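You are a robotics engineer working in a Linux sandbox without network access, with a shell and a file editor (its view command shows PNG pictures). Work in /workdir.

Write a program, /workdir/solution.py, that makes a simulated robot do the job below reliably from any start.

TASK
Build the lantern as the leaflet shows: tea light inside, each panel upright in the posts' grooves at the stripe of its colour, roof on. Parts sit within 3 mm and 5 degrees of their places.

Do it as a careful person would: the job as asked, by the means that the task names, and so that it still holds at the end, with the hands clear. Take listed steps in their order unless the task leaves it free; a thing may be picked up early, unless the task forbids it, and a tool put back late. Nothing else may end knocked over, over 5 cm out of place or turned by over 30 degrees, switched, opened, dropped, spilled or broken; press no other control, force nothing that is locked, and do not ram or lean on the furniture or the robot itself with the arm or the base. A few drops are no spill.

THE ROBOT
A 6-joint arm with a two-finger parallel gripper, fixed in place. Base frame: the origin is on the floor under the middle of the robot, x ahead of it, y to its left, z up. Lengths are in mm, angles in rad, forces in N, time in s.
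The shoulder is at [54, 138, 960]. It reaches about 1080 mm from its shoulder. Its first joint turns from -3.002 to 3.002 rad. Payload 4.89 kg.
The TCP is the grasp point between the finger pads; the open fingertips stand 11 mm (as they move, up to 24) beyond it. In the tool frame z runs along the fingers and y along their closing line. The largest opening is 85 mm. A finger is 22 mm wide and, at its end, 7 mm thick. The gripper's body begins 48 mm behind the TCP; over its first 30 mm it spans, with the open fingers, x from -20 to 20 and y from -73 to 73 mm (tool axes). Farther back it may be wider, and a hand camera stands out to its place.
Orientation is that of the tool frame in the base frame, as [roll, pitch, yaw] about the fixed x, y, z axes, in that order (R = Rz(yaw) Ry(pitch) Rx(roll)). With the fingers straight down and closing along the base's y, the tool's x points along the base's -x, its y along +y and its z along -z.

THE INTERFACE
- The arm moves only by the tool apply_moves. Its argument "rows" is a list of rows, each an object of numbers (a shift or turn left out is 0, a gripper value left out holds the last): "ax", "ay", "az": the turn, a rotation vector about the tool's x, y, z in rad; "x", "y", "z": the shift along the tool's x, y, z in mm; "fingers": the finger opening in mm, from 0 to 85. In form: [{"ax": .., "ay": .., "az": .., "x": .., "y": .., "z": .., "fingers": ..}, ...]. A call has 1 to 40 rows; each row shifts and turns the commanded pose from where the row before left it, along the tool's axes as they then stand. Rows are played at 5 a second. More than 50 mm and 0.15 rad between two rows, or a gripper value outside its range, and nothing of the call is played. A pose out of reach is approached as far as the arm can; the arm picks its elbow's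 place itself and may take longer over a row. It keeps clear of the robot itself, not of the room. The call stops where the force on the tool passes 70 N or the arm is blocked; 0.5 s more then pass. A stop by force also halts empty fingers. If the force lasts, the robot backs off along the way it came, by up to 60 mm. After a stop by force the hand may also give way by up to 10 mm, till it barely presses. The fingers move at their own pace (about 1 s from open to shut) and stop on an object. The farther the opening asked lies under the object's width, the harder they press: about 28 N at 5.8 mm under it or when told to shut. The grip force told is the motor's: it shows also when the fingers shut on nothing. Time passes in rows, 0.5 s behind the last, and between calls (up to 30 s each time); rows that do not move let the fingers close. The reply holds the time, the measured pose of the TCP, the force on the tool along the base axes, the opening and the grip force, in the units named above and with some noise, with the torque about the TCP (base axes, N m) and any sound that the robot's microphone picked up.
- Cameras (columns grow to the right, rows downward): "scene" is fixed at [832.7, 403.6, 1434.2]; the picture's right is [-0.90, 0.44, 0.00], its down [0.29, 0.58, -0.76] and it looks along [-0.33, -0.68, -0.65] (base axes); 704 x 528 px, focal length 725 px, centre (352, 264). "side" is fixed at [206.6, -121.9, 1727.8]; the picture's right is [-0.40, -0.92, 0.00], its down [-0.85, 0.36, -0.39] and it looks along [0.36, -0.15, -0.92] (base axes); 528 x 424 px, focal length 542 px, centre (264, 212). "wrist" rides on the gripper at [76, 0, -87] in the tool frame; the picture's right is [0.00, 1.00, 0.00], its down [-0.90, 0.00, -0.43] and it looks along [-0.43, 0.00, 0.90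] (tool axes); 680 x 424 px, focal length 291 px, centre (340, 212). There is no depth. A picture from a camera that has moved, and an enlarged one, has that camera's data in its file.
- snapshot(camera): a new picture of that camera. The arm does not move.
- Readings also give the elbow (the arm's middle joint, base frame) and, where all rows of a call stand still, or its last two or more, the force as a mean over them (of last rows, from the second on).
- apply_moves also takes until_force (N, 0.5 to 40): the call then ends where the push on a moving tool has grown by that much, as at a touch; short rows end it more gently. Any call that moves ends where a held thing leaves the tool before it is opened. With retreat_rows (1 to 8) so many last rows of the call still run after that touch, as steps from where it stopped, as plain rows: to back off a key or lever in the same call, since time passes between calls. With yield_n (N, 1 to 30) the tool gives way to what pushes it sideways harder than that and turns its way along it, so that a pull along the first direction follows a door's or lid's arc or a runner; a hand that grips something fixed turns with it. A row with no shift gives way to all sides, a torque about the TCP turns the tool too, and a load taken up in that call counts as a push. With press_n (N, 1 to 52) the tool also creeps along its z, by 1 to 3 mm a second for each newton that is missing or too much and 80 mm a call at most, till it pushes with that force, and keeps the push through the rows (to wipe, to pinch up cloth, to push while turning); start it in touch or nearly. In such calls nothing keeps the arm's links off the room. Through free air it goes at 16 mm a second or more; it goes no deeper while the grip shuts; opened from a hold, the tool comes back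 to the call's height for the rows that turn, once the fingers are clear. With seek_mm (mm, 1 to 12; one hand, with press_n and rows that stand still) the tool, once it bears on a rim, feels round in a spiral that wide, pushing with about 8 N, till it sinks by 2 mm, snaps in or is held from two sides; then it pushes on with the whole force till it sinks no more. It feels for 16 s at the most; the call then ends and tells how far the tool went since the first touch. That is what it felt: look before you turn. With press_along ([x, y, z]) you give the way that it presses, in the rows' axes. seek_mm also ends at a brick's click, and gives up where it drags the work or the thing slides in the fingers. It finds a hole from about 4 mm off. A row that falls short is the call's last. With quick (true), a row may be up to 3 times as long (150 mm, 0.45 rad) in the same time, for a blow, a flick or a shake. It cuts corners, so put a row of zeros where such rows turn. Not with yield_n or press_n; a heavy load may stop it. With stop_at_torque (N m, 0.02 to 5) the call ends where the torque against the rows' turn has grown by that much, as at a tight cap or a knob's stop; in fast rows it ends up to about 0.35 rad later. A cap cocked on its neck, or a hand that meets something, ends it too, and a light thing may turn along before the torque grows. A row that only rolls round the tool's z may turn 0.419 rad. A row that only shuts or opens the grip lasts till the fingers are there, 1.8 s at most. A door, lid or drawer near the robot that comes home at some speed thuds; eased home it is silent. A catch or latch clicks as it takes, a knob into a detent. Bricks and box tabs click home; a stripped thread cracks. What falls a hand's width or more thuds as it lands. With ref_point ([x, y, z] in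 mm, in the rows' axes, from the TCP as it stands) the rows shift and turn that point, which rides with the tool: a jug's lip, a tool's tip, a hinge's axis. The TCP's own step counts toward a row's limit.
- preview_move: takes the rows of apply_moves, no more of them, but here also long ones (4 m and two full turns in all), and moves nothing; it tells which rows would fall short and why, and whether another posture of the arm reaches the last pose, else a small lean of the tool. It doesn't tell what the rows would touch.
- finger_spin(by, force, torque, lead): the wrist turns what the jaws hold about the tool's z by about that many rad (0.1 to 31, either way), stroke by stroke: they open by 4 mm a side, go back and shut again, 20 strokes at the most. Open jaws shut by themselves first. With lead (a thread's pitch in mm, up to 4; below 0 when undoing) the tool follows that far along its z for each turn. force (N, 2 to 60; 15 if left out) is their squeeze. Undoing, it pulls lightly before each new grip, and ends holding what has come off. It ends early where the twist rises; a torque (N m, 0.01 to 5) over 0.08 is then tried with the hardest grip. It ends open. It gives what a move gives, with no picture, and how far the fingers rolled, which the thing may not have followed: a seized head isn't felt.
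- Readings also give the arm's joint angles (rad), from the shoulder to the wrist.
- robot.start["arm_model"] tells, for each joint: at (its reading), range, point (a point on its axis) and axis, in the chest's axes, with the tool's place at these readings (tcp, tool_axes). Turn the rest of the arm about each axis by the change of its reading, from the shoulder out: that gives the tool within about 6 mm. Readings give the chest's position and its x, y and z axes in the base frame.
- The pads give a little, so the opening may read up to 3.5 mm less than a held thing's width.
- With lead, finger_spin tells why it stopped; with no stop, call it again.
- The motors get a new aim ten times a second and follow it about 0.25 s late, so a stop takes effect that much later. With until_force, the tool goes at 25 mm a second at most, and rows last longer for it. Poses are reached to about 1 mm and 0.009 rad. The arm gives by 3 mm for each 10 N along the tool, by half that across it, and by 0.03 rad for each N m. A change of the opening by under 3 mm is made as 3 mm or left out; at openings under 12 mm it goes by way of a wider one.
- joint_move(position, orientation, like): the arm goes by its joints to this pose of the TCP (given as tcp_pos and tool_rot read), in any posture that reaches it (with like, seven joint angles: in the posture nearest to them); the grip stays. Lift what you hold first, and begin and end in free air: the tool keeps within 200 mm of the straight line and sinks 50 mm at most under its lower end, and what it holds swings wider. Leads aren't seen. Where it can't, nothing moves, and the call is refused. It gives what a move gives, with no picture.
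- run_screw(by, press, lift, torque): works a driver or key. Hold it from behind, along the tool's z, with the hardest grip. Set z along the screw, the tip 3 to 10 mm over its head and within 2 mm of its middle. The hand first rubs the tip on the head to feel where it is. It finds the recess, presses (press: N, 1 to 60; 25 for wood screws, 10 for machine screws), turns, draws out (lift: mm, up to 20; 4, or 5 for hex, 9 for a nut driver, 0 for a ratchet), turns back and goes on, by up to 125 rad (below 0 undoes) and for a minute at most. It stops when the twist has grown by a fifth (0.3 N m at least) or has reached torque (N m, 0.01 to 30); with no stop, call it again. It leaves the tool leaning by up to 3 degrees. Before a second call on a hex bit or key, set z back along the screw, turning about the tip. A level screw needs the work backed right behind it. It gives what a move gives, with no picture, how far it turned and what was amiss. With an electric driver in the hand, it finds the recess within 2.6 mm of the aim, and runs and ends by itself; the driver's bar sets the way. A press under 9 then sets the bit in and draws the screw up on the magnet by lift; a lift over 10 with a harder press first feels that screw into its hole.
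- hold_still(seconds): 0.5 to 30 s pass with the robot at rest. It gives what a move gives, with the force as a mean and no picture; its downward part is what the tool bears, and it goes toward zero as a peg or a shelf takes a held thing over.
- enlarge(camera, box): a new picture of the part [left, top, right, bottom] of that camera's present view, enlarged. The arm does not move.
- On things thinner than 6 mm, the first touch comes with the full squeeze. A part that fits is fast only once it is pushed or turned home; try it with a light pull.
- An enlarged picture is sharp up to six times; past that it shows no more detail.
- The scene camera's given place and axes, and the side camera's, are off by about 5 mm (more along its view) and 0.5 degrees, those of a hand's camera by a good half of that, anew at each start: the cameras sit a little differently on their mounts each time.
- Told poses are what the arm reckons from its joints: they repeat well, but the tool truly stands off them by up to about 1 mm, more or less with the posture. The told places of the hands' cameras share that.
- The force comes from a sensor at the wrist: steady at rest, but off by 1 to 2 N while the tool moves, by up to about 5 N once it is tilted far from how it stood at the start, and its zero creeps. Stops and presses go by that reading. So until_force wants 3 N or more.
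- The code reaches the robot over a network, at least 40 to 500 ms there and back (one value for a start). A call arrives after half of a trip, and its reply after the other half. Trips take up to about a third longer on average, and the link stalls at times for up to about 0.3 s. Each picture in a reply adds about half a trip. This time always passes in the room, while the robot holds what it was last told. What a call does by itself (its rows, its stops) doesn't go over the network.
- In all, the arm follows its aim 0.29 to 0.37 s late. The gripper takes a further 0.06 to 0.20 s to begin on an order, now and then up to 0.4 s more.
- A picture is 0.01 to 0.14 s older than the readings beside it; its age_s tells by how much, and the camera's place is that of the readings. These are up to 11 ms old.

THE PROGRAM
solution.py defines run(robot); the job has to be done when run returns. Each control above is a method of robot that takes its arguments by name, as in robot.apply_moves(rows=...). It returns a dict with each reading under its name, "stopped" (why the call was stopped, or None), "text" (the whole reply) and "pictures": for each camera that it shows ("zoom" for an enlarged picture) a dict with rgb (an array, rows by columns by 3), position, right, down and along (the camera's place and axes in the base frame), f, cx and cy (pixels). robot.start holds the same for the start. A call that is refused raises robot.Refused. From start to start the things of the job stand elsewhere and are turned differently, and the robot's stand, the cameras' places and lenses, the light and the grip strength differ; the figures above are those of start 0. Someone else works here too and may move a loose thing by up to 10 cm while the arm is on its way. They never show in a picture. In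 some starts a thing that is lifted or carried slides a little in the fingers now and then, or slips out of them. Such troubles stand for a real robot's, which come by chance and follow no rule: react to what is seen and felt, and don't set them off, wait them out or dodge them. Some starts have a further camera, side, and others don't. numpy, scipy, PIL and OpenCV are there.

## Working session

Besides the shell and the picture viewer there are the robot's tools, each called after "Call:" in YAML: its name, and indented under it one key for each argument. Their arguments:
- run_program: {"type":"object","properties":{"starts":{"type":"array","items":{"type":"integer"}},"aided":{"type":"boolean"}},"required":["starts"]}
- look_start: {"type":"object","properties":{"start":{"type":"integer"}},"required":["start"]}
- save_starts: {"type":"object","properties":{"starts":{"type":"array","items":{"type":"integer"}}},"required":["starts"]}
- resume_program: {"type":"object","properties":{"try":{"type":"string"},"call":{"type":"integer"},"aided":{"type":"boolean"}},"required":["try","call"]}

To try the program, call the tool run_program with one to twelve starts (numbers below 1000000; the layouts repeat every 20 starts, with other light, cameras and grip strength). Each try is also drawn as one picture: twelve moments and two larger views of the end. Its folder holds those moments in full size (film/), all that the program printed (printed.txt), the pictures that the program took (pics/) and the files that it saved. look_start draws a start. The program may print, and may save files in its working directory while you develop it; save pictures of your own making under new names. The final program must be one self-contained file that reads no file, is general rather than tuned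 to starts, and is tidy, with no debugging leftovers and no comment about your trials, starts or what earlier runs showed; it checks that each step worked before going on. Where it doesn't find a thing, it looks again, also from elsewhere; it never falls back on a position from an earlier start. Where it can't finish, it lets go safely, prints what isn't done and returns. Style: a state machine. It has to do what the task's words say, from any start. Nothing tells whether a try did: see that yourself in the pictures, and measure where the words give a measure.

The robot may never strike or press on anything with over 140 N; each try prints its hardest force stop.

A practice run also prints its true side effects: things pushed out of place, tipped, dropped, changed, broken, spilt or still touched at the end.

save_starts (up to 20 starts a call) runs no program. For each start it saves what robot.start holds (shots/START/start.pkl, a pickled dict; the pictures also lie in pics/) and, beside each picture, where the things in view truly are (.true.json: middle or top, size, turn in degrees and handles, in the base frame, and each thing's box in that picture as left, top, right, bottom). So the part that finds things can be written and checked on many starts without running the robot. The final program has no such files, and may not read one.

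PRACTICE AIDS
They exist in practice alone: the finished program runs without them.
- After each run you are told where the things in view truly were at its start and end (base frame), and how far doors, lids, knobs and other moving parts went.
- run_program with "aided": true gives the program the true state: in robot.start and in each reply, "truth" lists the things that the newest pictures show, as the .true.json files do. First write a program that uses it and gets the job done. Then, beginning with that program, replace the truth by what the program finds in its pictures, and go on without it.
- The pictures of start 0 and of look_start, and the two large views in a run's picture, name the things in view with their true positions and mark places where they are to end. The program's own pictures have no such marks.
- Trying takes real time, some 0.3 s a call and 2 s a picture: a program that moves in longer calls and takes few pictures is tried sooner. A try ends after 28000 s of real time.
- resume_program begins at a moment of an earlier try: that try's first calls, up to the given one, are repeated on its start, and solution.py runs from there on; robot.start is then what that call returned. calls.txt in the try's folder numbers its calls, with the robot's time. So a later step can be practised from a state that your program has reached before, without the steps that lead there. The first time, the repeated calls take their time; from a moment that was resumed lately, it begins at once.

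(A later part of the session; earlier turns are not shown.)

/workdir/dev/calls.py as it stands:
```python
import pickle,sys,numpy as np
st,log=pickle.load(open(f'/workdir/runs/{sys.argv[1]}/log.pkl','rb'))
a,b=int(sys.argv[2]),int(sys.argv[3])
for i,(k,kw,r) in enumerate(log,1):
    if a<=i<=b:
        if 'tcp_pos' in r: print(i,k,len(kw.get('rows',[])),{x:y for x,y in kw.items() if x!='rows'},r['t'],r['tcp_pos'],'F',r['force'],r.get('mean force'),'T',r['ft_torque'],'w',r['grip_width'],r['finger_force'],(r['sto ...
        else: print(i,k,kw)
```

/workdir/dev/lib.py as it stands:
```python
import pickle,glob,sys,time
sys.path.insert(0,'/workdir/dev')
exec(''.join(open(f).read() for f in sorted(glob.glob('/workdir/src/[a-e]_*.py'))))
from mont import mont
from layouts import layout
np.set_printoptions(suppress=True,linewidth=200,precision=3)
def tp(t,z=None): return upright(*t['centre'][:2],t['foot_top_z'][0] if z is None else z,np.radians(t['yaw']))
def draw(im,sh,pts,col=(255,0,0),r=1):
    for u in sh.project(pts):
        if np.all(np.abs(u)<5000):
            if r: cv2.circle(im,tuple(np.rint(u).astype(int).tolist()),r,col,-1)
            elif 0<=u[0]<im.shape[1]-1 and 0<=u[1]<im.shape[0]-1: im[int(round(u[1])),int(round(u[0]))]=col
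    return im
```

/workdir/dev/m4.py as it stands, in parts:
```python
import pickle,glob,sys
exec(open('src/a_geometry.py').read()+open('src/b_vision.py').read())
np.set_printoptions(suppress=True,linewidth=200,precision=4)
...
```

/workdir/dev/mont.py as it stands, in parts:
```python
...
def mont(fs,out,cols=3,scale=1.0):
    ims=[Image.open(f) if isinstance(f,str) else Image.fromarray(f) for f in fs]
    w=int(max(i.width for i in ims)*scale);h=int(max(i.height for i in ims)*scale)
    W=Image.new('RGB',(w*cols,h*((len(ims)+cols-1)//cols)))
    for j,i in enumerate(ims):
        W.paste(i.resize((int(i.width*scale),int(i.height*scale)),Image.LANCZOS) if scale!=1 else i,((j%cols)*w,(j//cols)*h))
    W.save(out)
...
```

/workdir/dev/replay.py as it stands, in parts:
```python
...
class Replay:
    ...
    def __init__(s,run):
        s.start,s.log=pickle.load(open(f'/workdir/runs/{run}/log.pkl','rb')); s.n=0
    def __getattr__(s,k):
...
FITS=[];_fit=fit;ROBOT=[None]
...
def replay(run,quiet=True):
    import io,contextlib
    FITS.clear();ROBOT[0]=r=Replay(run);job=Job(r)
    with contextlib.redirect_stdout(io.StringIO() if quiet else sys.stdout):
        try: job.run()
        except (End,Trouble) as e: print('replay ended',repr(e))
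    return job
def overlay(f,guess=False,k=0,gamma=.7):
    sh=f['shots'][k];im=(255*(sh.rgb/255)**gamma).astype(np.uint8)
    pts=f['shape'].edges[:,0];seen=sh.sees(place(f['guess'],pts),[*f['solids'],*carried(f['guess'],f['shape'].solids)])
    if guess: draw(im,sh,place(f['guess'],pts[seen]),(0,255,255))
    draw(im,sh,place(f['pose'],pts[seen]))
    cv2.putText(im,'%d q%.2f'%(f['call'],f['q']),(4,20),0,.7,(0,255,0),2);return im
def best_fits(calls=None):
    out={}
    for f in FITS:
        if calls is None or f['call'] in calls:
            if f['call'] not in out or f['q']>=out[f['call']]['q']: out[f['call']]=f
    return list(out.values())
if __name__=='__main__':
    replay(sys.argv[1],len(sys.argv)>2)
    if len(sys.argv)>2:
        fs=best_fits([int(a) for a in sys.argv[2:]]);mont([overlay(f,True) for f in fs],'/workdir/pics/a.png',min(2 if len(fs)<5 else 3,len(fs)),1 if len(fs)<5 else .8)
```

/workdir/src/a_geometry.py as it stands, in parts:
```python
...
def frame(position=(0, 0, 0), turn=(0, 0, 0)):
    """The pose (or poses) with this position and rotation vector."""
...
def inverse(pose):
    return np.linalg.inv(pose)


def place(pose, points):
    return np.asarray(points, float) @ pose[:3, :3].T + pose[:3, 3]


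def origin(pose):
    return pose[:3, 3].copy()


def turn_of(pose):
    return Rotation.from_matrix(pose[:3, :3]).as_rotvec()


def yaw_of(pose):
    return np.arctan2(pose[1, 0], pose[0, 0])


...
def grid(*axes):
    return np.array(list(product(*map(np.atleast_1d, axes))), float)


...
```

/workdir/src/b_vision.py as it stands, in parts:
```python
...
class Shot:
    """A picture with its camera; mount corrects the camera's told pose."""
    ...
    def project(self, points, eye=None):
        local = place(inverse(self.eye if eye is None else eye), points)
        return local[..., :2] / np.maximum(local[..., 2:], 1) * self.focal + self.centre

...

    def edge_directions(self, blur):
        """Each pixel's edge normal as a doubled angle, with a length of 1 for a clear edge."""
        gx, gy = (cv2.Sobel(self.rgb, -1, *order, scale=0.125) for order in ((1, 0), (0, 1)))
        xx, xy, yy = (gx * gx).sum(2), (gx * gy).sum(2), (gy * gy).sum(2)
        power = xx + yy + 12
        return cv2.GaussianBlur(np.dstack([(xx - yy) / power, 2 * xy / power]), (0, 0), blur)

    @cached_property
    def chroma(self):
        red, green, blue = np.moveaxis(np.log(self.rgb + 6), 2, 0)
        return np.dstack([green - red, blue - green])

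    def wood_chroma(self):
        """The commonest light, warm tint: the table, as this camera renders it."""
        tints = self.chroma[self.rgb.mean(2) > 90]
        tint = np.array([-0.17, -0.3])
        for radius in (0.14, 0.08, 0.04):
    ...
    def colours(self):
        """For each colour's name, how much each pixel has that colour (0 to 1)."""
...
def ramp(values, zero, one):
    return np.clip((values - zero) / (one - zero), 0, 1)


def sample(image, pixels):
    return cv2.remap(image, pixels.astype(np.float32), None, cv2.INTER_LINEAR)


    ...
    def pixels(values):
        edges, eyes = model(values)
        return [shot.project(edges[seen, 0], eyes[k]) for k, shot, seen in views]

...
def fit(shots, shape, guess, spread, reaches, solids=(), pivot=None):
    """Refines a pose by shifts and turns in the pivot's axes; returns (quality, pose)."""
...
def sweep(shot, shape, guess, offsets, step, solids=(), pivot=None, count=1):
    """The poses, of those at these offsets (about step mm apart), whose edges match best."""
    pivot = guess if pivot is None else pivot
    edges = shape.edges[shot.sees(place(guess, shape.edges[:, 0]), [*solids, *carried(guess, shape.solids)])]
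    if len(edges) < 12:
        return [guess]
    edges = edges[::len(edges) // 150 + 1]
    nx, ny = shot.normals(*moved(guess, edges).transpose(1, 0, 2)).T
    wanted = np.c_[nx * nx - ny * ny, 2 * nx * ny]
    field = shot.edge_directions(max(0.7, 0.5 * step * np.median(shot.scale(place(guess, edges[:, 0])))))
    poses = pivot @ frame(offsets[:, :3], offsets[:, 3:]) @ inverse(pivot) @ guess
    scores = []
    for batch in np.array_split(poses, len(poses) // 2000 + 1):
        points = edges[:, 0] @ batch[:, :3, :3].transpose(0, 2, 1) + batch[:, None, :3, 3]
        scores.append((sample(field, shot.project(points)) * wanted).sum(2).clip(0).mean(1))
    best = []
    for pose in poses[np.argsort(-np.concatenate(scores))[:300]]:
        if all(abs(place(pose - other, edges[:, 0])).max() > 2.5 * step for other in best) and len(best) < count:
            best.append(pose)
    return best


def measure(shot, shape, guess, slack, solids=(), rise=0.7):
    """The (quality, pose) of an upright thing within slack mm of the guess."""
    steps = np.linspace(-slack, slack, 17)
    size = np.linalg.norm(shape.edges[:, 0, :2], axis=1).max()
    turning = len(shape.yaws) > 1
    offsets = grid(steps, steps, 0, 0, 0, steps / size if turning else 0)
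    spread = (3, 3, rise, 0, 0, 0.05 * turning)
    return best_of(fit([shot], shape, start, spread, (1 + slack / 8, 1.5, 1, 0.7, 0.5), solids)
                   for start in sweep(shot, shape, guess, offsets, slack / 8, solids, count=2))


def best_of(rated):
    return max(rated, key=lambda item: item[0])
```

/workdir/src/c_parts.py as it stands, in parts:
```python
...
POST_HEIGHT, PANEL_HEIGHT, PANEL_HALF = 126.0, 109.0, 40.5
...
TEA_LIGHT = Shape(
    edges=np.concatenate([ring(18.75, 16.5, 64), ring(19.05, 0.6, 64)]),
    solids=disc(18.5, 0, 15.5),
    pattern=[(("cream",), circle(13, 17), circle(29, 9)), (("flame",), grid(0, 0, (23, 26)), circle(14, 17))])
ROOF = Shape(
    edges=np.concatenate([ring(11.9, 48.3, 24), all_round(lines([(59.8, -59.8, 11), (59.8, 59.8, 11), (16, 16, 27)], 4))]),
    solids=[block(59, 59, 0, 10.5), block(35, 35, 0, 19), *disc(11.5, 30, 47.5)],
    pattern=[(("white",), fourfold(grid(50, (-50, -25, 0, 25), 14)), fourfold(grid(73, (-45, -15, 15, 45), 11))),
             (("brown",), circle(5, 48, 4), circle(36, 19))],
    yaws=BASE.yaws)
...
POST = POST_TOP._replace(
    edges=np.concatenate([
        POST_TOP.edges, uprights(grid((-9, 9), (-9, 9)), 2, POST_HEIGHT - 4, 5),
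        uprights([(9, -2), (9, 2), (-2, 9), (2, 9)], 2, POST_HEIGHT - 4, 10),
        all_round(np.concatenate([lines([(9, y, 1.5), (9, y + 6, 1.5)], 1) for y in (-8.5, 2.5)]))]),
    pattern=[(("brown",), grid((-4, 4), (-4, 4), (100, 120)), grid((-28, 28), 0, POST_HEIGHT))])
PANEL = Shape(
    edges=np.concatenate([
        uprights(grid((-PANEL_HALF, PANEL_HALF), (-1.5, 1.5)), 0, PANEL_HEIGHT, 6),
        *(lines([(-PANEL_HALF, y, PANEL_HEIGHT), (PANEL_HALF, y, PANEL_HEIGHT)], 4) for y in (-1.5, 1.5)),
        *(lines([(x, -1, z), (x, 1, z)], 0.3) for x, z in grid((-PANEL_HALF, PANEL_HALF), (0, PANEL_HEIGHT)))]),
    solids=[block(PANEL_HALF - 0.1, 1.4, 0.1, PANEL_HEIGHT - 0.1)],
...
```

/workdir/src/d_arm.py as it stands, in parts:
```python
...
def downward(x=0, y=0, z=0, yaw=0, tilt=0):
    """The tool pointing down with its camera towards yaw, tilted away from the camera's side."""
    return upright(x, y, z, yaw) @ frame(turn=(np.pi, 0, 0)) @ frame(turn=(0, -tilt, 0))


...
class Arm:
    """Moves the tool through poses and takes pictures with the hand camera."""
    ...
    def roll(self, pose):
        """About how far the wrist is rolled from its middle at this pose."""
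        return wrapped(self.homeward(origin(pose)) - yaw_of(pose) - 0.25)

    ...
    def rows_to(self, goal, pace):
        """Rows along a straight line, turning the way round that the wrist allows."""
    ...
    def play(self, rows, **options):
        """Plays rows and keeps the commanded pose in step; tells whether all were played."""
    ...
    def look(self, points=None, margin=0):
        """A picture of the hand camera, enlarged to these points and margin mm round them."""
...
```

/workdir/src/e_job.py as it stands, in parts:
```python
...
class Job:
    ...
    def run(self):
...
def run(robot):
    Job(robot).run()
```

```bash
cd /workdir; sed -n '/approach tea/,$p' runs/012_start4/out.txt | grep -v "choose\|carry\|align\|release\|insert\|grasp" | cut -c1-130; grep -n "SLID\|MOVED\|KEY" runs/012_*/out.txt | cut -c1-150
```

```text
  35.8 approach tea light
part 0.8854166666666666 [ 636.469 -345.462  736.214] 0.0
width 36.5 37.9 [-0.033  0.162 33.686]
   held lifted 0.67 [ 0.39 -0.56 -0.32] [ 0.002 -0.013  0.   ] 36.5 
   held top 0.84 [-0.19 -0.16  0.82] [ 0.    -0.019  0.   ] 36.5 
   held across 0.76 [ 0.21 -0.04 -0.24] [-0.    -0.003 -0.   ] 36.5 
   held over 0.86 [ 0.07 -0.02  3.77] [-0.     0.008 -0.   ] 36.0 SLID
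lantern 0.99 [-0.1  -0.03 -0.27]
over [-0.06  0.55 13.44]
in True [ 0.2  -0.   -0.07] [-0.3, 0.4, 3.1]
check 0.890625 [ 0.68 -0.25 -0.48] [ 0.  0. -0.]
  65.7 approach post
holder 0.8563829787234043
grooves [0.56, 0.8, 0.56, 0.34]
part 0.8461538461538461 [ 906.462 -276.372  743.433] 0.00300482599353953
width 18.0 37.8 [ 17.204   0.563 109.929]
   held lifted 0.72 [-0.17 -0.93 -0.28] [-0.002  0.003 -0.   ] 18.0 
   held top 0.93 [-1.42 -0.12  1.03] [-0.002  0.002  0.   ] 18.0 
   held across 0.97 [ 0.7   0.02 -0.51] [ 0.    -0.004  0.   ] 18.0 
   rough 0.96 [0.04 0.04 0.29] [-0.    -0.003  0.   ]
   held over 0.95 [ 0.46  0.05 -0.43] [ 0.001 -0.002 -0.   ] 18.0 
lantern 0.94 [-0.18 -0.07  0.25]
over [ 0.13 -0.17 24.64]
in True [ 0.45 -0.   -1.16] [0.6, -0.6, -0.1]
grooves [0.59, 0.45, 0.34, 0.42]
check 0.6153846153846154 [-0.   -0.03 -0.2 ] [ 0.    -0.003  0.005]
  95.3 approach post
holder 0.8636363636363636
grooves [0.73, 0.55, 0.33, 0.61]
part 0.7875 [ 867.72  -244.874  743.367] 0.0036520381677267225
width 18.0 37.8 [ -0.003   0.102 111.434]
   held lifted 0.73 [-1.5  -0.38 13.47] [-0.003 -0.015  0.   ] 18.0 SLID
   held top 0.99 [ 1.43 -0.22 -1.51] [ 0.002  0.015 -0.   ] 18.0 
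   held across 0.99 [ 0.01 -0.02 -0.04] [0.001 0.    0.   ] 18.0 
   rough 0.98 [ 0.06 -0.12  0.02] [-0.    -0.001 -0.   ]
   held over 0.84 [ 0.18  0.04 -0.08] [ 0.001 -0.     0.001] 18.0 
lantern 0.85 [ 0.25  0.35 -0.16]
over [ 0.45  0.18 23.97]
in True [ 0.36  0.23 -1.73] [0.9, 0.4, -0.1]
grooves [0.62, 0.42, 0.28, 0.34]
check 0.725 [ 0.   -0.01 -0.22] [ 0.002  0.003 -0.007]
 124.7 approach post
holder 0.907258064516129
grooves [0.34, 0.62, 0.73, 0.45]
part 0.8522727272727273 [ 828.727 -213.325  743.286] 0.0025955135781609885
width 18.0 37.5 [  0.511  -1.063 111.61 ]
   held lifted 0.88 [-0.3   0.04  0.16] [-0.  0.  0.] 18.0 
   held top 0.9 [-0.28 -0.    0.27] [-0.001 -0.     0.   ] 18.0 
   held across 0.91 [-0.07  0.01  0.06] [-0.001  0.001  0.   ] 18.0 
   rough 0.92 [ 0.02 -0.01  0.16] [-0.001 -0.    -0.   ]
   held over 0.88 [ 0.05 -0.   -0.11] [-0.001 -0.     0.   ] 18.0 
lantern 0.85 [-0.28 -0.48  0.26]
over [ 0.81 -0.33 24.42]
in True [ 0.19 -0.22 -1.28] [0.1, -0.6, -0.6]
grooves [0.64, 0.39, 0.25, 0.42]
check 0.7093023255813954 [ 0.01  0.02 -0.27] [-0.004  0.001  0.005]
 152.8 approach post
holder 0.9698795180722891
grooves [0.66, 0.56, 0.33, 0.62]
part 0.7875 [ 790.109 -181.933  743.313] 0.0021460674865919666
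width 18.0 37.5 [  0.712   0.528 110.985]
   held lifted 0.93 [-0.43 -0.88  0.55] [-0.003  0.004  0.   ] 18.0 
   held top 0.99 [-0.02 -0.09  0.01] [-0.001 -0.001 -0.   ] 18.0 
   held across 0.91 [0.24 0.08 1.92] [ 0.002 -0.004 -0.   ] 18.0 
   rough 0.92 [0.09 0.05 0.05] [ 0.    -0.001 -0.   ]
   held over 0.86 [-0.15 -0.02  0.07] [ 0.002  0.001 -0.   ] 18.0 
lantern 0.9 [ 0.3   0.3  -0.19]
over [ 0.32  0.03 24.17]
in True [ 0.61  0.78 -1.53] [0.0, -0.1, -0.1]
grooves [0.67, 0.45, 0.36, 0.5]
check 0.7 [-0.06 -0.05 -0.23] [-0.001  0.001 -0.013]
 183.1 approach yellow panel
holder 0.8829268292682927
part 0.875 [ 744.991 -260.929  743.296] 0.03596107764012975
width 2.9 32.7 [-0.011  0.046 96.367]
   held lifted 0.96 [-0.67 -0.47 -0.98] [ 0.001  0.003 -0.001] 2.9 
   held top 0.83 [-0.06 -0.04  0.05] [-0.001 -0.002  0.001] 2.9 
   held across 0.87 [-1.39 -0.02  1.65] [ 0.001 -0.018  0.   ] 2.9 
   rough 0.88 [0.49 0.02 0.2 ] [-0.    -0.003  0.   ]
   held over 0.77 [-1.29  0.01  1.28] [ 0.    -0.021 -0.   ] 2.9 
lantern 0.85 [0.42 0.04 0.21]
over [  0.28   0.6  117.66]
   [150] STOP stopped in row 14: touch [0.5, 0.1, 0.2] 2.9
in False [  0.84   0.04 104.86] [0.5, 0.1, 0.2]
TROUBLE the part does not go in
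 214.9 recover yellow panel
   rough 0.89 [ 0.17  0.   -0.07] [-0.001 -0.001 -0.   ]
   held over 0.78 [-0.04 -0.06  0.16] [-0.001  0.003  0.001] 2.9 
lantern 0.85 [-0.25  0.15 -0.03]
over [  1.02   0.15 117.94]
   [157] STOP stopped in row 13: touch [0.4, 0.3, -0.1] 2.9
in False [  1.1   -0.69 104.52] [0.4, 0.3, -0.1]
TROUBLE the part does not go in
 222.3 recover yellow panel
   rough 0.83 [-0.15  0.01 -0.19] [-0.001  0.001 -0.   ]
   held over 0.8 [ 0.01 -0.04  0.22] [-0.     0.006  0.001] 2.9 
lantern 0.86 [ 0.41  0.13 -0.02]
over [  0.25  -0.43 117.95]
   [164] STOP stopped in row 13: touch [0.7, -0.4, 0.5] 2.9
in False [  2.44   0.27 104.63] [0.7, -0.4, 0.5]
TROUBLE the part does not go in
 229.9 recover yellow panel
   rough 0.89 [ 0.47 -0.09 -0.04] [-0.001 -0.004 -0.   ]
   held over 0.83 [-1.31  0.09  4.45] [-0.001  0.018 -0.001] 2.9 SLID
lantern 0.86 [-0.44 -0.18  0.06]
over [ -0.83   0.57 118.  ]
   [171] STOP stopped in row 16: touch [0.0, -0.3, 0.4] 2.9
in False [  0.05   0.2  101.07] [0.0, -0.3, 0.4]
TROUBLE the part does not go in
 237.8 recover yellow panel
   rough 0.91 [0.31 0.07 0.12] [ 0.001 -0.001  0.   ]
   held over 0.77 [ 0.2   0.15 -0.26] [ 0.003  0.002 -0.002] 2.9 
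lantern 0.86 [ 0.2  -0.08  0.1 ]
over [ -0.51  -0.1  117.84]
   [178] STOP stopped in row 16: touch [0.2, 0.0, 0.7] 2.9
in False [ -0.74  -0.31 101.34] [0.2, 0.0, 0.7]
TROUBLE the part does not go in
runs/012_start0/out.txt:52:   held lifted 0.36 [ 3.5  -0.26 -3.27] [ 0.001 -0.041 -0.   ] 18.0 SLID
runs/012_start0/out.txt:53:   held top 0.63 [-1.03 -0.44 -2.9 ] [-0.001  0.059 -0.001] 18.0 SLID
runs/012_start0/out.txt:54:   held across 0.64 [-3.43 -0.63  6.09] [ 0.001  0.013 -0.001] 18.0 SLID
runs/012_start0/out.txt:57:   held over 0.86 [ 0.33 -0.31 10.9 ] [-0.002 -0.041 -0.001] 18.0 SLID
runs/012_start0/out.txt:114:   held lifted 0.64 [ 4.4   0.29 38.43] [-0.001 -0.24   0.001] 2.7 SLID
runs/012_start0/out.txt:115:   held top 0.55 [ 5.1   0.2  16.25] [-0.001 -0.208  0.001] 2.7 SLID
runs/012_start0/out.txt:116:   held across 0.67 [ 5.85  0.21 -2.32] [-0.001 -0.136  0.   ] 2.7 SLID
runs/012_start0/out.txt:129:   held over 0.62 [-5.91  0.08 -2.8 ] [-0.     0.071 -0.002] 2.7 SLID
runs/012_start0/out.txt:149:   held over 0.63 [-1.39 -0.11 -6.01] [ 0.     0.22  -0.002] 2.7 SLID
runs/012_start0/out.txt:159:   held over 0.53 [-5.87  0.17 -1.73] [-0.    -0.144 -0.001] 2.7 SLID
runs/012_start1/out.txt:13:   held top 0.63 [ 3.63 -0.1   1.83] [ 0.001 -0.218 -0.   ] 35.6 SLID
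runs/012_start2/out.txt:125:   held lifted 0.67 [ 4.24 -0.1  -2.97] [ 0.003 -0.1   -0.001] 2.8 SLID
runs/012_start2/out.txt:126:   held top 0.64 [ 5.64 -0.1   8.07] [-0.     0.003  0.001] 2.8 SLID
runs/012_start2/out.txt:127:   held across 0.77 [ 2.97 -0.15  4.98] [-0.    -0.168 -0.001] 2.8 SLID
runs/012_start2/out.txt:130:   held over 0.51 [ 3.14 -0.21 -2.39] [-0.    -0.145 -0.002] 2.8 SLID
runs/012_start2/out.txt:140:   held over 0.6 [ 6.06 -0.06 38.9 ] [ 0.    -0.24   0.001] 2.8 SLID
runs/012_start2/out.txt:160:   held over 0.79 [ 5.92 -0.02  2.73] [-0.     0.157  0.001] 2.8 SLID
runs/012_start4/out.txt:16:   held over 0.86 [ 0.07 -0.02  3.77] [-0.     0.008 -0.   ] 36.0 SLID
runs/012_start4/out.txt:52:   held lifted 0.73 [-1.5  -0.38 13.47] [-0.003 -0.015  0.   ] 18.0 SLID
runs/012_start4/out.txt:149:   held over 0.83 [-1.31  0.09  4.45] [-0.001  0.018 -0.001] 2.9 SLID
runs/012_start5/out.txt:115:   held top 0.96 [-3.13  0.25  8.03] [-0.001  0.018  0.001] 2.9 SLID
runs/012_start5/out.txt:116:   held across 0.9 [-1.64 -0.02 -3.16] [ 0.002 -0.081 -0.001] 2.9 SLID
runs/012_start5/out.txt:129:   held over 0.86 [-0.14  0.02 -3.03] [-0.001  0.137  0.   ] 2.9 SLID
```

```bash
cd /workdir; python3 dev/calls.py 012_start4 132 157 | cut -c1-200; cat >> dev/replay.py <<'E'
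E
python3 - <<'E'
exec(open('/workdir/dev/replay.py').read().split("if __name__")[0])
job=replay('012_start4')
ims=[]
for f in best_fits([138,140,142,144,146,147,165,167]):
    for k in range(len(f['shots'])): ims.append(overlay(f,True,k))
print([f['call'] for f in best_fits() if f['call']>130])
mont(ims[:9],'pics/a.png',3,.8)
E
```

```text
132 apply_moves 31 {} 190.7 [742.8, -259.5, 910.0] F [0.1, 0.2, -0.5] None T [-0.02, 0.02, 0.0] w 20.0 0.2 
133 snapshot {'camera': 'wrist'}
134 enlarge {'camera': 'wrist', 'box': [218, 129, 479, 292]}
135 apply_moves 2 {} 192.8 [740.4, -257.6, 896.8] F [-0.1, -0.1, -0.3] None T [0.01, -0.02, 0.01] w 20.0 0.0 
136 apply_moves 12 {'until_force': 8} 196.1 [742.4, -258.6, 839.7] F [0.3, 0.0, -0.3] None T [0.01, 0.05, 0.0] w 20.0 0.0 
137 apply_moves 2 {} 197.9 [742.4, -258.6, 839.6] F [0.6, 0.0, 0.1] [0.38, -0.21, -0.22] T [0.0, 0.08, 0.01] w 2.9 32.7 
138 apply_moves 5 {'until_force': 15} 199.8 [742.0, -258.5, 863.7] F [0.5, 0.5, -0.9] None T [-0.08, 0.08, -0.02] w 2.9 32.5 
139 enlarge {'camera': 'wrist', 'box': [101, 113, 589, 417]}
140 apply_moves 5 {} 202.2 [741.7, -258.7, 1017.1] F [0.9, -0.1, -0.7] None T [0.03, 0.12, -0.01] w 2.9 32.5 
141 enlarge {'camera': 'wrist', 'box': [97, 113, 589, 420]}
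142 apply_moves 16 {} 206.8 [597.4, -203.3, 1016.6] F [0.6, 0.0, -0.7] None T [0.0, 0.09, 0.0] w 2.9 32.2 
143 enlarge {'camera': 'wrist', 'box': [97, 114, 589, 420]}
144 apply_moves 2 {} 208.4 [597.1, -201.9, 981.8] F [0.6, 0.1, 0.1] None T [-0.02, 0.08, -0.01] w 2.9 32.6 
145 enlarge {'camera': 'wrist', 'box': [101, 118, 584, 419]}
146 enlarge {'camera': 'wrist', 'box': [285, 110, 398, 180]}
147 enlarge {'camera': 'wrist', 'box': [216, 189, 471, 348]}
148 enlarge {'camera': 'wrist', 'box': [124, 82, 421, 266]}
149 apply_moves 2 {} 211.4 [596.4, -201.2, 976.6] F [0.5, 0.5, -0.1] None T [-0.07, 0.07, 0.0] w 2.9 32.9 
150 apply_moves 40 {'until_force': 6} 214.9 [596.3, -200.5, 963.8] F [0.5, 0.1, 0.2] None T [0.02, 0.08, 0.0] w 2.9 32.4 stopped in row 14: the force on the tool changed by as much as was asked; the c
151 apply_moves 2 {} 216.2 [596.2, -200.0, 978.1] F [0.6, -0.1, -0.2] None T [0.03, 0.1, -0.02] w 2.9 33.0 
152 enlarge {'camera': 'wrist', 'box': [105, 123, 580, 420]}
153 enlarge {'camera': 'wrist', 'box': [285, 109, 398, 179]}
154 enlarge {'camera': 'wrist', 'box': [216, 189, 471, 348]}
155 enlarge {'camera': 'wrist', 'box': [124, 89, 421, 275]}
156 apply_moves 2 {} 219.1 [596.4, -199.8, 977.0] F [0.6, -0.2, -0.2] None T [0.03, 0.1, 0.0] w 2.9 33.3 
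157 apply_moves 40 {'until_force': 6} 222.3 [596.5, -200.1, 963.6] F [0.4, 0.3, -0.1] None T [-0.01, 0.09, -0.01] w 2.9 32.7 stopped in row 13: the force on the tool changed by as much as was asked; t
[131, 133, 134, 139, 141, 143, 145, 147, 148, 152, 154, 155, 159, 161, 162, 166, 168, 169, 173, 175, 176]
```

View /workdir/pics/a.png

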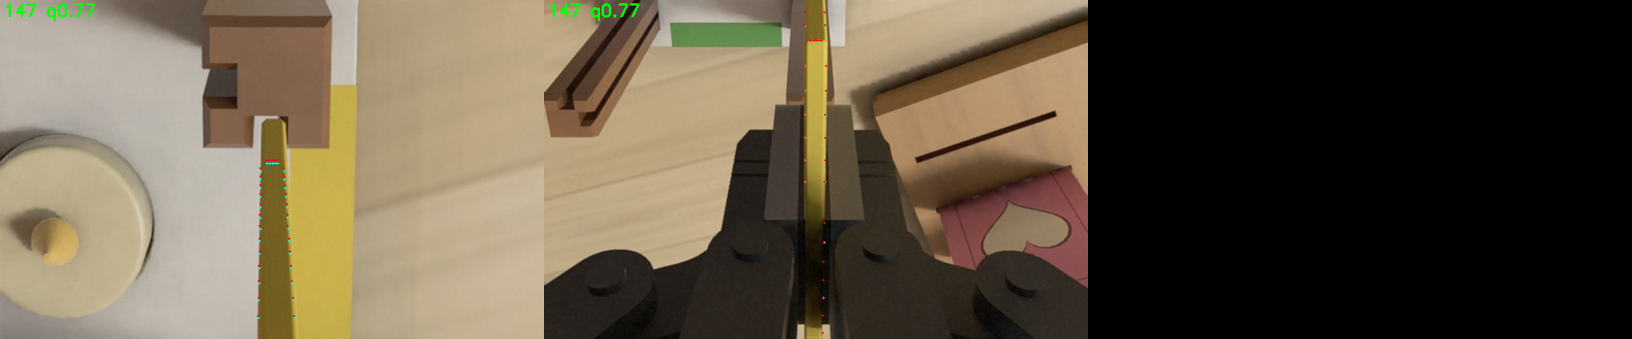

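```bash
cd /workdir; python3 - <<'E'
exec(open('/workdir/dev/replay.py').read().split("if __name__")[0])
ims=[]
for s in (0,2,3,4,5):
    job=replay(f'012_start{s}')
    F=[f for f in FITS if f['shape'] is PANEL and f['pivot'] is not None]
    calls=sorted({f['call'] for f in F})
    for c in calls[:4]:
        sh=[f for f in F if f['call']==c][0]['shots'][0]
        u=int(sh.project(place(sh.tool,(40,0,40)))[0])
        ims.append((255*(sh.rgb[:,u-45:u+45]/255)**.7).astype(np.uint8))
mont(ims,'pics/a.png',20,1)
import PIL.Image as I; im=I.open('pics/a.png'); im.resize((im.width,im.height*2),I.LANCZOS).save('pics/a.png')
E
```

```text
(no output)
```

View /workdir/pics/a.png

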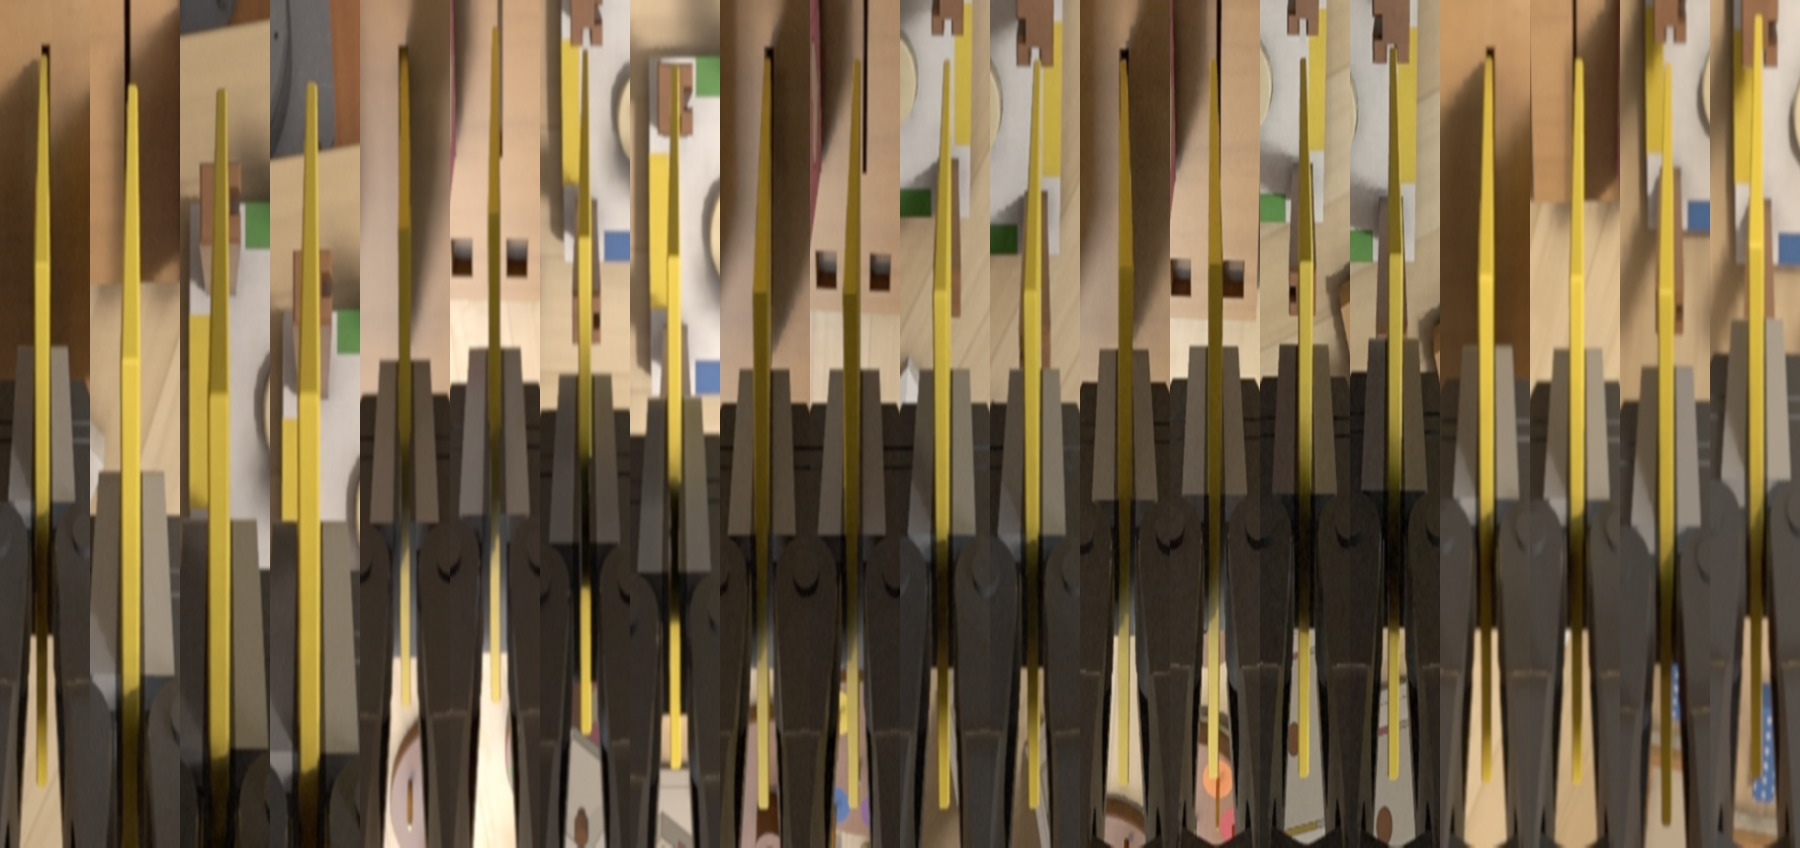

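```bash
cd /workdir; python3 - <<'E'
s=open('src/b_vision.py').read()
i=s.index('    def edge_directions');j=s.index('    @cached_property\n    def chroma')
s=s[:i]+'''    def edge_maps(self, reach):
        """For each of eight normals, how surely such an edge lies within reach pixels."""
        gx, gy = (cv2.Sobel(20 * np.sqrt(self.rgb + 6), -1, *order, scale=0.125) for order in ((1, 0), (0, 1)))
        xx, xy, yy = (gx * gx).sum(2), (gx * gy).sum(2), (gy * gy).sum(2)
        power = xx + yy + 1e-6
        kernel = cv2.getStructuringElement(cv2.MORPH_ELLIPSE, (2 * round(reach) + 1,) * 2)
        maps = []
        for angle in np.arange(8) * np.pi / 4:
            match = ramp(((xx - yy) * np.cos(angle) + 2 * xy * np.sin(angle)) / power, 0.6, 0.85)
            near = cv2.dilate((match * power / (power + 16)).astype(np.float32), kernel)
            maps.append(cv2.GaussianBlur(near, (0, 0), 0.5 + 0.5 * reach))
        return maps

'''+s[j:]
s=s.replace('''    wanted = np.c_[nx * nx - ny * ny, 2 * nx * ny]
    field = shot.edge_directions(max(0.7, 0.5 * step * np.median(shot.scale(place(guess, edges[:, 0])))))
''','''    kinds = np.rint(np.arctan2(ny, nx) * 8 / np.pi).astype(int) % 8
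    maps = shot.edge_maps(0.5 * step * np.median(shot.scale(place(guess, edges[:, 0]))))
''').replace('''        scores.append((sample(field, shot.project(points)) * wanted).sum(2).clip(0).mean(1))
''','''        pixels = shot.project(points)
        scores.append(sum(sample(maps[kind], pixels[:, kinds == kind]).sum(1) for kind in set(kinds)))
''')
s=s.replace('''def measure(shot''','''def trace_strip(shot, colour, corners, poses, costs):
    """The best of these poses for a plate that shows edge-on, as a strip down the picture.

    corners are the plate's corners at the strip's top end, at its bend and at its bottom end.
    """
    known = place(poses[costs.argmin()], corners)
    (columns, rows), scales = shot.project(known).T, shot.scale(known)
    steps = np.arange(shot.size[1])
    middle = np.c_[np.interp(steps, rows, columns), steps]
    scale = np.interp(steps, rows, scales)

    def beside(image, offset):
        return sample(image, (middle + np.c_[offset * scale, 0 * scale])[None])[0]

    tone = np.log(shot.rgb + 12)
    centre = np.mean([beside(tone, offset) for offset in (-0.5, 0, 0.5)], axis=0)
    ridge = np.min([np.linalg.norm(beside(tone, side) - centre, axis=1) for side in (-2.6, 2.6)], axis=0)
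    inside = 0.65 * beside(shot.colours[colour], 0) + 0.35 * ramp(ridge, 0.08, 0.2)
    covered = np.cumsum((inside - 0.3) / scale)
    jump = np.linalg.norm(np.roll(centre, 2, axis=0) - np.roll(centre, -2, axis=0), axis=1)
    jump = jump / (jump + 0.1)
    top, bend, bottom = shot.project(corners @ poses[:, :3, :3].transpose(0, 2, 1) + poses[:, None, :3, 3])[..., 1].T
    scores = np.interp(bottom, steps, covered) - np.interp(top, steps, covered) - costs
    scores += sum(2.5 * np.interp(row, steps[3:-3], jump[3:-3], 0, 0) for row in (top, bend, bottom))
    return poses[scores.argmax()]


def measure(shot''')
open('src/b_vision.py','w').write(s)
E
cat > dev/h1.py <<'E'
exec(open('/workdir/dev/replay.py').read().split("if __name__")[0])
import re
def held_shots(run):
    """(name, nominal held, shot) for the overview pictures of held parts"""
    st,log=pickle.load(open(f'/workdir/runs/{run}/log.pkl','rb'))
    out=[]
    class J(Job):
        def measure_held(s,tag,closely=False):
            a=s.arm;sh=a.look()  if False else a.look(np.zeros((1,3)))
            if tag=='lifted': s.nom=s.held
            out.append((s.part,s.nom,sh,tag,ROBOT[0].n))
            if closely and isinstance(s.part,(Post,Panel)): a.look(np.zeros((1,3)));a.look(np.zeros((1,3)))
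        def insert(s):
            s.arm.play([{}]);s.arm.play([{}])
            k=ROBOT[0].log[ROBOT[0].n][1]
            while 'until_force' in k: s.arm.play([{}]);k=ROBOT[0].log[ROBOT[0].n][1]
            if 'fingers' in k['rows'][0]: return s.release
            s.arm.play([{}]);return s.align
    Arm.move=lambda s,*g,**k:s.play([{}]*len([r for x in g for r in s.rows_to(x,45)+[0]]))
    ROBOT[0]=r=Replay(run);job=J(r)
    import io,contextlib
    with contextlib.redirect_stdout(io.StringIO()):
        try: job.run()
        except (End,Trouble,IndexError) as e: print('ended',repr(e),file=sys.stderr)
    return out
if __name__=='__main__':
    D=[]
    for s in range(6):
        for part,nom,sh,tag,n in held_shots(f'012_start{s}'):
            D.append(dict(run=s,kind=type(part).__name__,colour=part.colour,nom=nom,sh=sh.__dict__,tag=tag,n=n))
    pickle.dump(D,open('dev/held.pkl','wb'));print(len(D))
E
python3 dev/h1.py
cat > dev/h2.py <<'E'
exec(open('/workdir/dev/replay.py').read().split("if __name__")[0])
D=pickle.load(open('dev/held.pkl','rb'));ims=[]
for d in D:
    if d['kind'] not in sys.argv[1:]: continue
    sh=Shot.__new__(Shot);sh.__dict__.update(d['sh']);shape=dict(TeaLight=TEA_LIGHT,Post=POST,Panel=PANEL,Roof=ROOF)[d['kind']]
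    t0=time.time()
    pivot=downward(*place(sh.tool,(0,0,8)),yaw_of(sh.tool));guess=sh.tool@d['nom'];spread=(2,.3,2,.004,.02,.004)
    if shape is PANEL:
        off=grid(np.arange(-6,6.1,.5),0,np.arange(-3,36,.5),0,np.linspace(-.3,.3,121),0)
        poses=pivot@frame(off[:,:3],off[:,3:])@inverse(pivot)@guess
        near=np.sign(d['nom'][0,0])*PANEL_HALF
        starts=[trace_strip(sh,d['colour'],np.array([(near,0,0),(near,0,109),(-near,0,109)]),poses,(off[:,0]/5)**2+.01*abs(off[:,2])+abs(off[:,4]))]
        reaches=(1,.7,.5,.4)
    else:
        off=grid(np.arange(-6,6.1,1.5),0,np.arange(-3,40,1.5),0,np.linspace(-.24,.24,41),0)
        starts=sweep(sh,shape,guess,off,1.5,pivot=pivot,count=4);reaches=(2,1.5,1,.7,.5,.4)
    FITS.clear();R=[fit([sh],shape,s,spread,reaches,pivot=pivot) for s in starts];q,p=best_of(R)
    ch=inverse(pivot)@p@inverse(guess)@pivot
    print(d['run'],d['n'],d['tag'],round(q,2),origin(ch).round(2),turn_of(ch).round(3),[round(r[0],2) for r in R],round(time.time()-t0,1))
    f=max(FITS,key=lambda f:f['q']);f['call']=d['n'];ims.append(overlay(f))
pickle.dump(ims,open('dev/ims.pkl','wb'))
E
python3 dev/h2.py Panel
```

```text
156
0 139 lifted 0.28 [-4.64  0.03  0.5 ] [ 0.001  0.097 -0.001] [0.28] 0.5
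0 141 top 0.5 [-2.54 -0.13 32.56] [ 0.001  0.085 -0.002] [0.5] 0.5
0 143 across 0.31 [-3.56 -0.22 35.17] [ 0.002  0.178 -0.002] [0.31] 0.5
0 145 over 0.31 [-0.03 -0.3  -1.03] [ 0.001  0.001 -0.003] [0.31] 0.5
0 153 over 0.13 [-0.96 -0.14  1.11] [ 0.     0.163 -0.002] [0.13] 0.5
0 160 over 0.12 [-0.54 -0.08  0.07] [ 0.     0.174 -0.001] [0.12] 0.5
0 168 over 0.18 [-0.53 -0.05  0.08] [-0.     0.174 -0.   ] [0.18] 0.5
0 175 over 0.09 [ 2.51 -0.07  5.13] [-0.     0.274 -0.   ] [0.09] 0.5
2 147 lifted 0.81 [ 0.36 -0.65 12.37] [ 0.002 -0.028 -0.003] [0.81] 0.5
2 149 top 0.91 [ 0.06 -0.69 15.7 ] [ 0.002  0.002 -0.003] [0.91] 0.5
2 151 across 0.79 [ 1.56 -0.24 15.43] [ 0.    -0.001 -0.   ] [0.79] 0.5
2 153 over 0.89 [ 4.19 -0.22 15.16] [-0.001  0.001 -0.001] [0.89] 0.5
2 160 over 0.63 [ 5.84 -0.22 20.81] [0.002 0.303 0.001] [0.63] 0.5
2 168 over 0.67 [-2.07  0.03 -2.9 ] [ 0.002  0.301 -0.003] [0.67] 0.5
2 176 over 0.77 [-2.5  -0.05 -0.32] [ 0.002  0.299 -0.003] [0.77] 0.5
3 155 lifted 0.83 [ 0.76  0.02 -1.26] [ 0.    -0.001 -0.   ] [0.83] 0.5
3 157 top 0.87 [ 0.45 -0.07 -0.94] [ 0.001 -0.001 -0.001] [0.87] 0.5
3 159 across 0.9 [ 0.66 -0.02 -0.89] [ 0.002 -0.005 -0.002] [0.9] 0.5
3 161 over 0.86 [ 0.67 -0.05 -0.93] [ 0.001 -0.005 -0.002] [0.86] 0.5
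3 168 over 0.84 [ 2.02  0.   -2.06] [ 0.001 -0.002 -0.002] [0.84] 0.5
3 175 over 0.89 [ 1.39 -0.05 -1.5 ] [ 0.002 -0.051 -0.002] [0.89] 0.5
4 139 lifted 0.93 [ 0.14 -0.46 -3.31] [ 0.001 -0.003 -0.001] [0.93] 0.5
4 141 top 0.92 [-0.59 -0.44 -1.3 ] [-0.001  0.001 -0.001] [0.92] 0.5
4 143 across 0.83 [-0.86 -0.34 -0.48] [ 0.001  0.001 -0.002] [0.83] 0.5
4 145 over 0.77 [-1.15 -0.37  0.1 ] [ 0.001  0.    -0.002] [0.77] 0.5
4 152 over 0.8 [-0.72 -0.3  -0.79] [ 0.     0.004 -0.002] [0.8] 0.5
4 159 over 0.8 [-0.74 -0.29 -0.88] [ 0.     0.006 -0.002] [0.8] 0.5
4 166 over 0.8 [-0.75 -0.3  -0.82] [-0.001  0.006 -0.002] [0.8] 0.4
4 173 over 0.81 [-1.04 -0.32 -0.08] [-0.     0.009 -0.002] [0.81] 0.5
5 139 lifted 0.84 [ 1.12  0.52 -0.93] [-0.001  0.018  0.006] [0.84] 0.5
5 141 top 0.63 [ 0.75  0.13 -0.59] [ 0.002  0.011 -0.001] [0.63] 0.5
5 143 across 0.69 [-1.09  0.37  1.15] [0.001 0.005 0.004] [0.69] 0.4
5 145 over 0.65 [-0.66  0.41  0.72] [0.001 0.006 0.004] [0.65] 0.4
5 152 over 0.71 [-0.01  0.43 -1.76] [0.001 0.116 0.004] [0.71] 0.5
5 159 over 0.64 [-2.4   0.33 -0.83] [-0.001  0.131  0.004] [0.64] 0.5
5 166 over 0.75 [-2.54  0.43 -0.66] [0.    0.135 0.004] [0.75] 0.5
5 173 over 0.71 [-2.98  0.43 -1.16] [-0.     0.168  0.004] [0.71] 0.5ended IndexError('list index out of range')
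ended IndexError('list index out of range')
ended IndexError('list index out of range')
ended IndexError('list index out of range')
ended IndexError('list index out of range')
ended IndexError('list index out of range')
```

```bash
cd /workdir; cat > dev/strips.py <<'E'
import pickle,sys,numpy as np,cv2
sys.path.insert(0,'dev');from mont import mont
ims=pickle.load(open('dev/ims.pkl','rb'));idx=[int(a) for a in sys.argv[1:]]
out=[]
for i in idx:
    im=ims[i];m=(im[30:]==[255,0,0]).all(2);u=int(np.median(np.nonzero(m)[1]))
    out.append(cv2.resize(im[:,u-35:u+35],None,fx=2.4,fy=2.4,interpolation=cv2.INTER_CUBIC))
mont(out,'pics/a.png',len(out))
E
sed -i 's/draw(im,sh,place(f\[.pose.\],pts\[seen\]))/draw(im,sh,place(f["pose"],pts[seen]),r=0 if f["shape"] is PANEL else 1)/' dev/replay.py; python3 dev/h2.py Panel >/dev/null; python3 dev/strips.py 0 8 11 15 18 21 22 24 29 32
```

```text
(no output)
```

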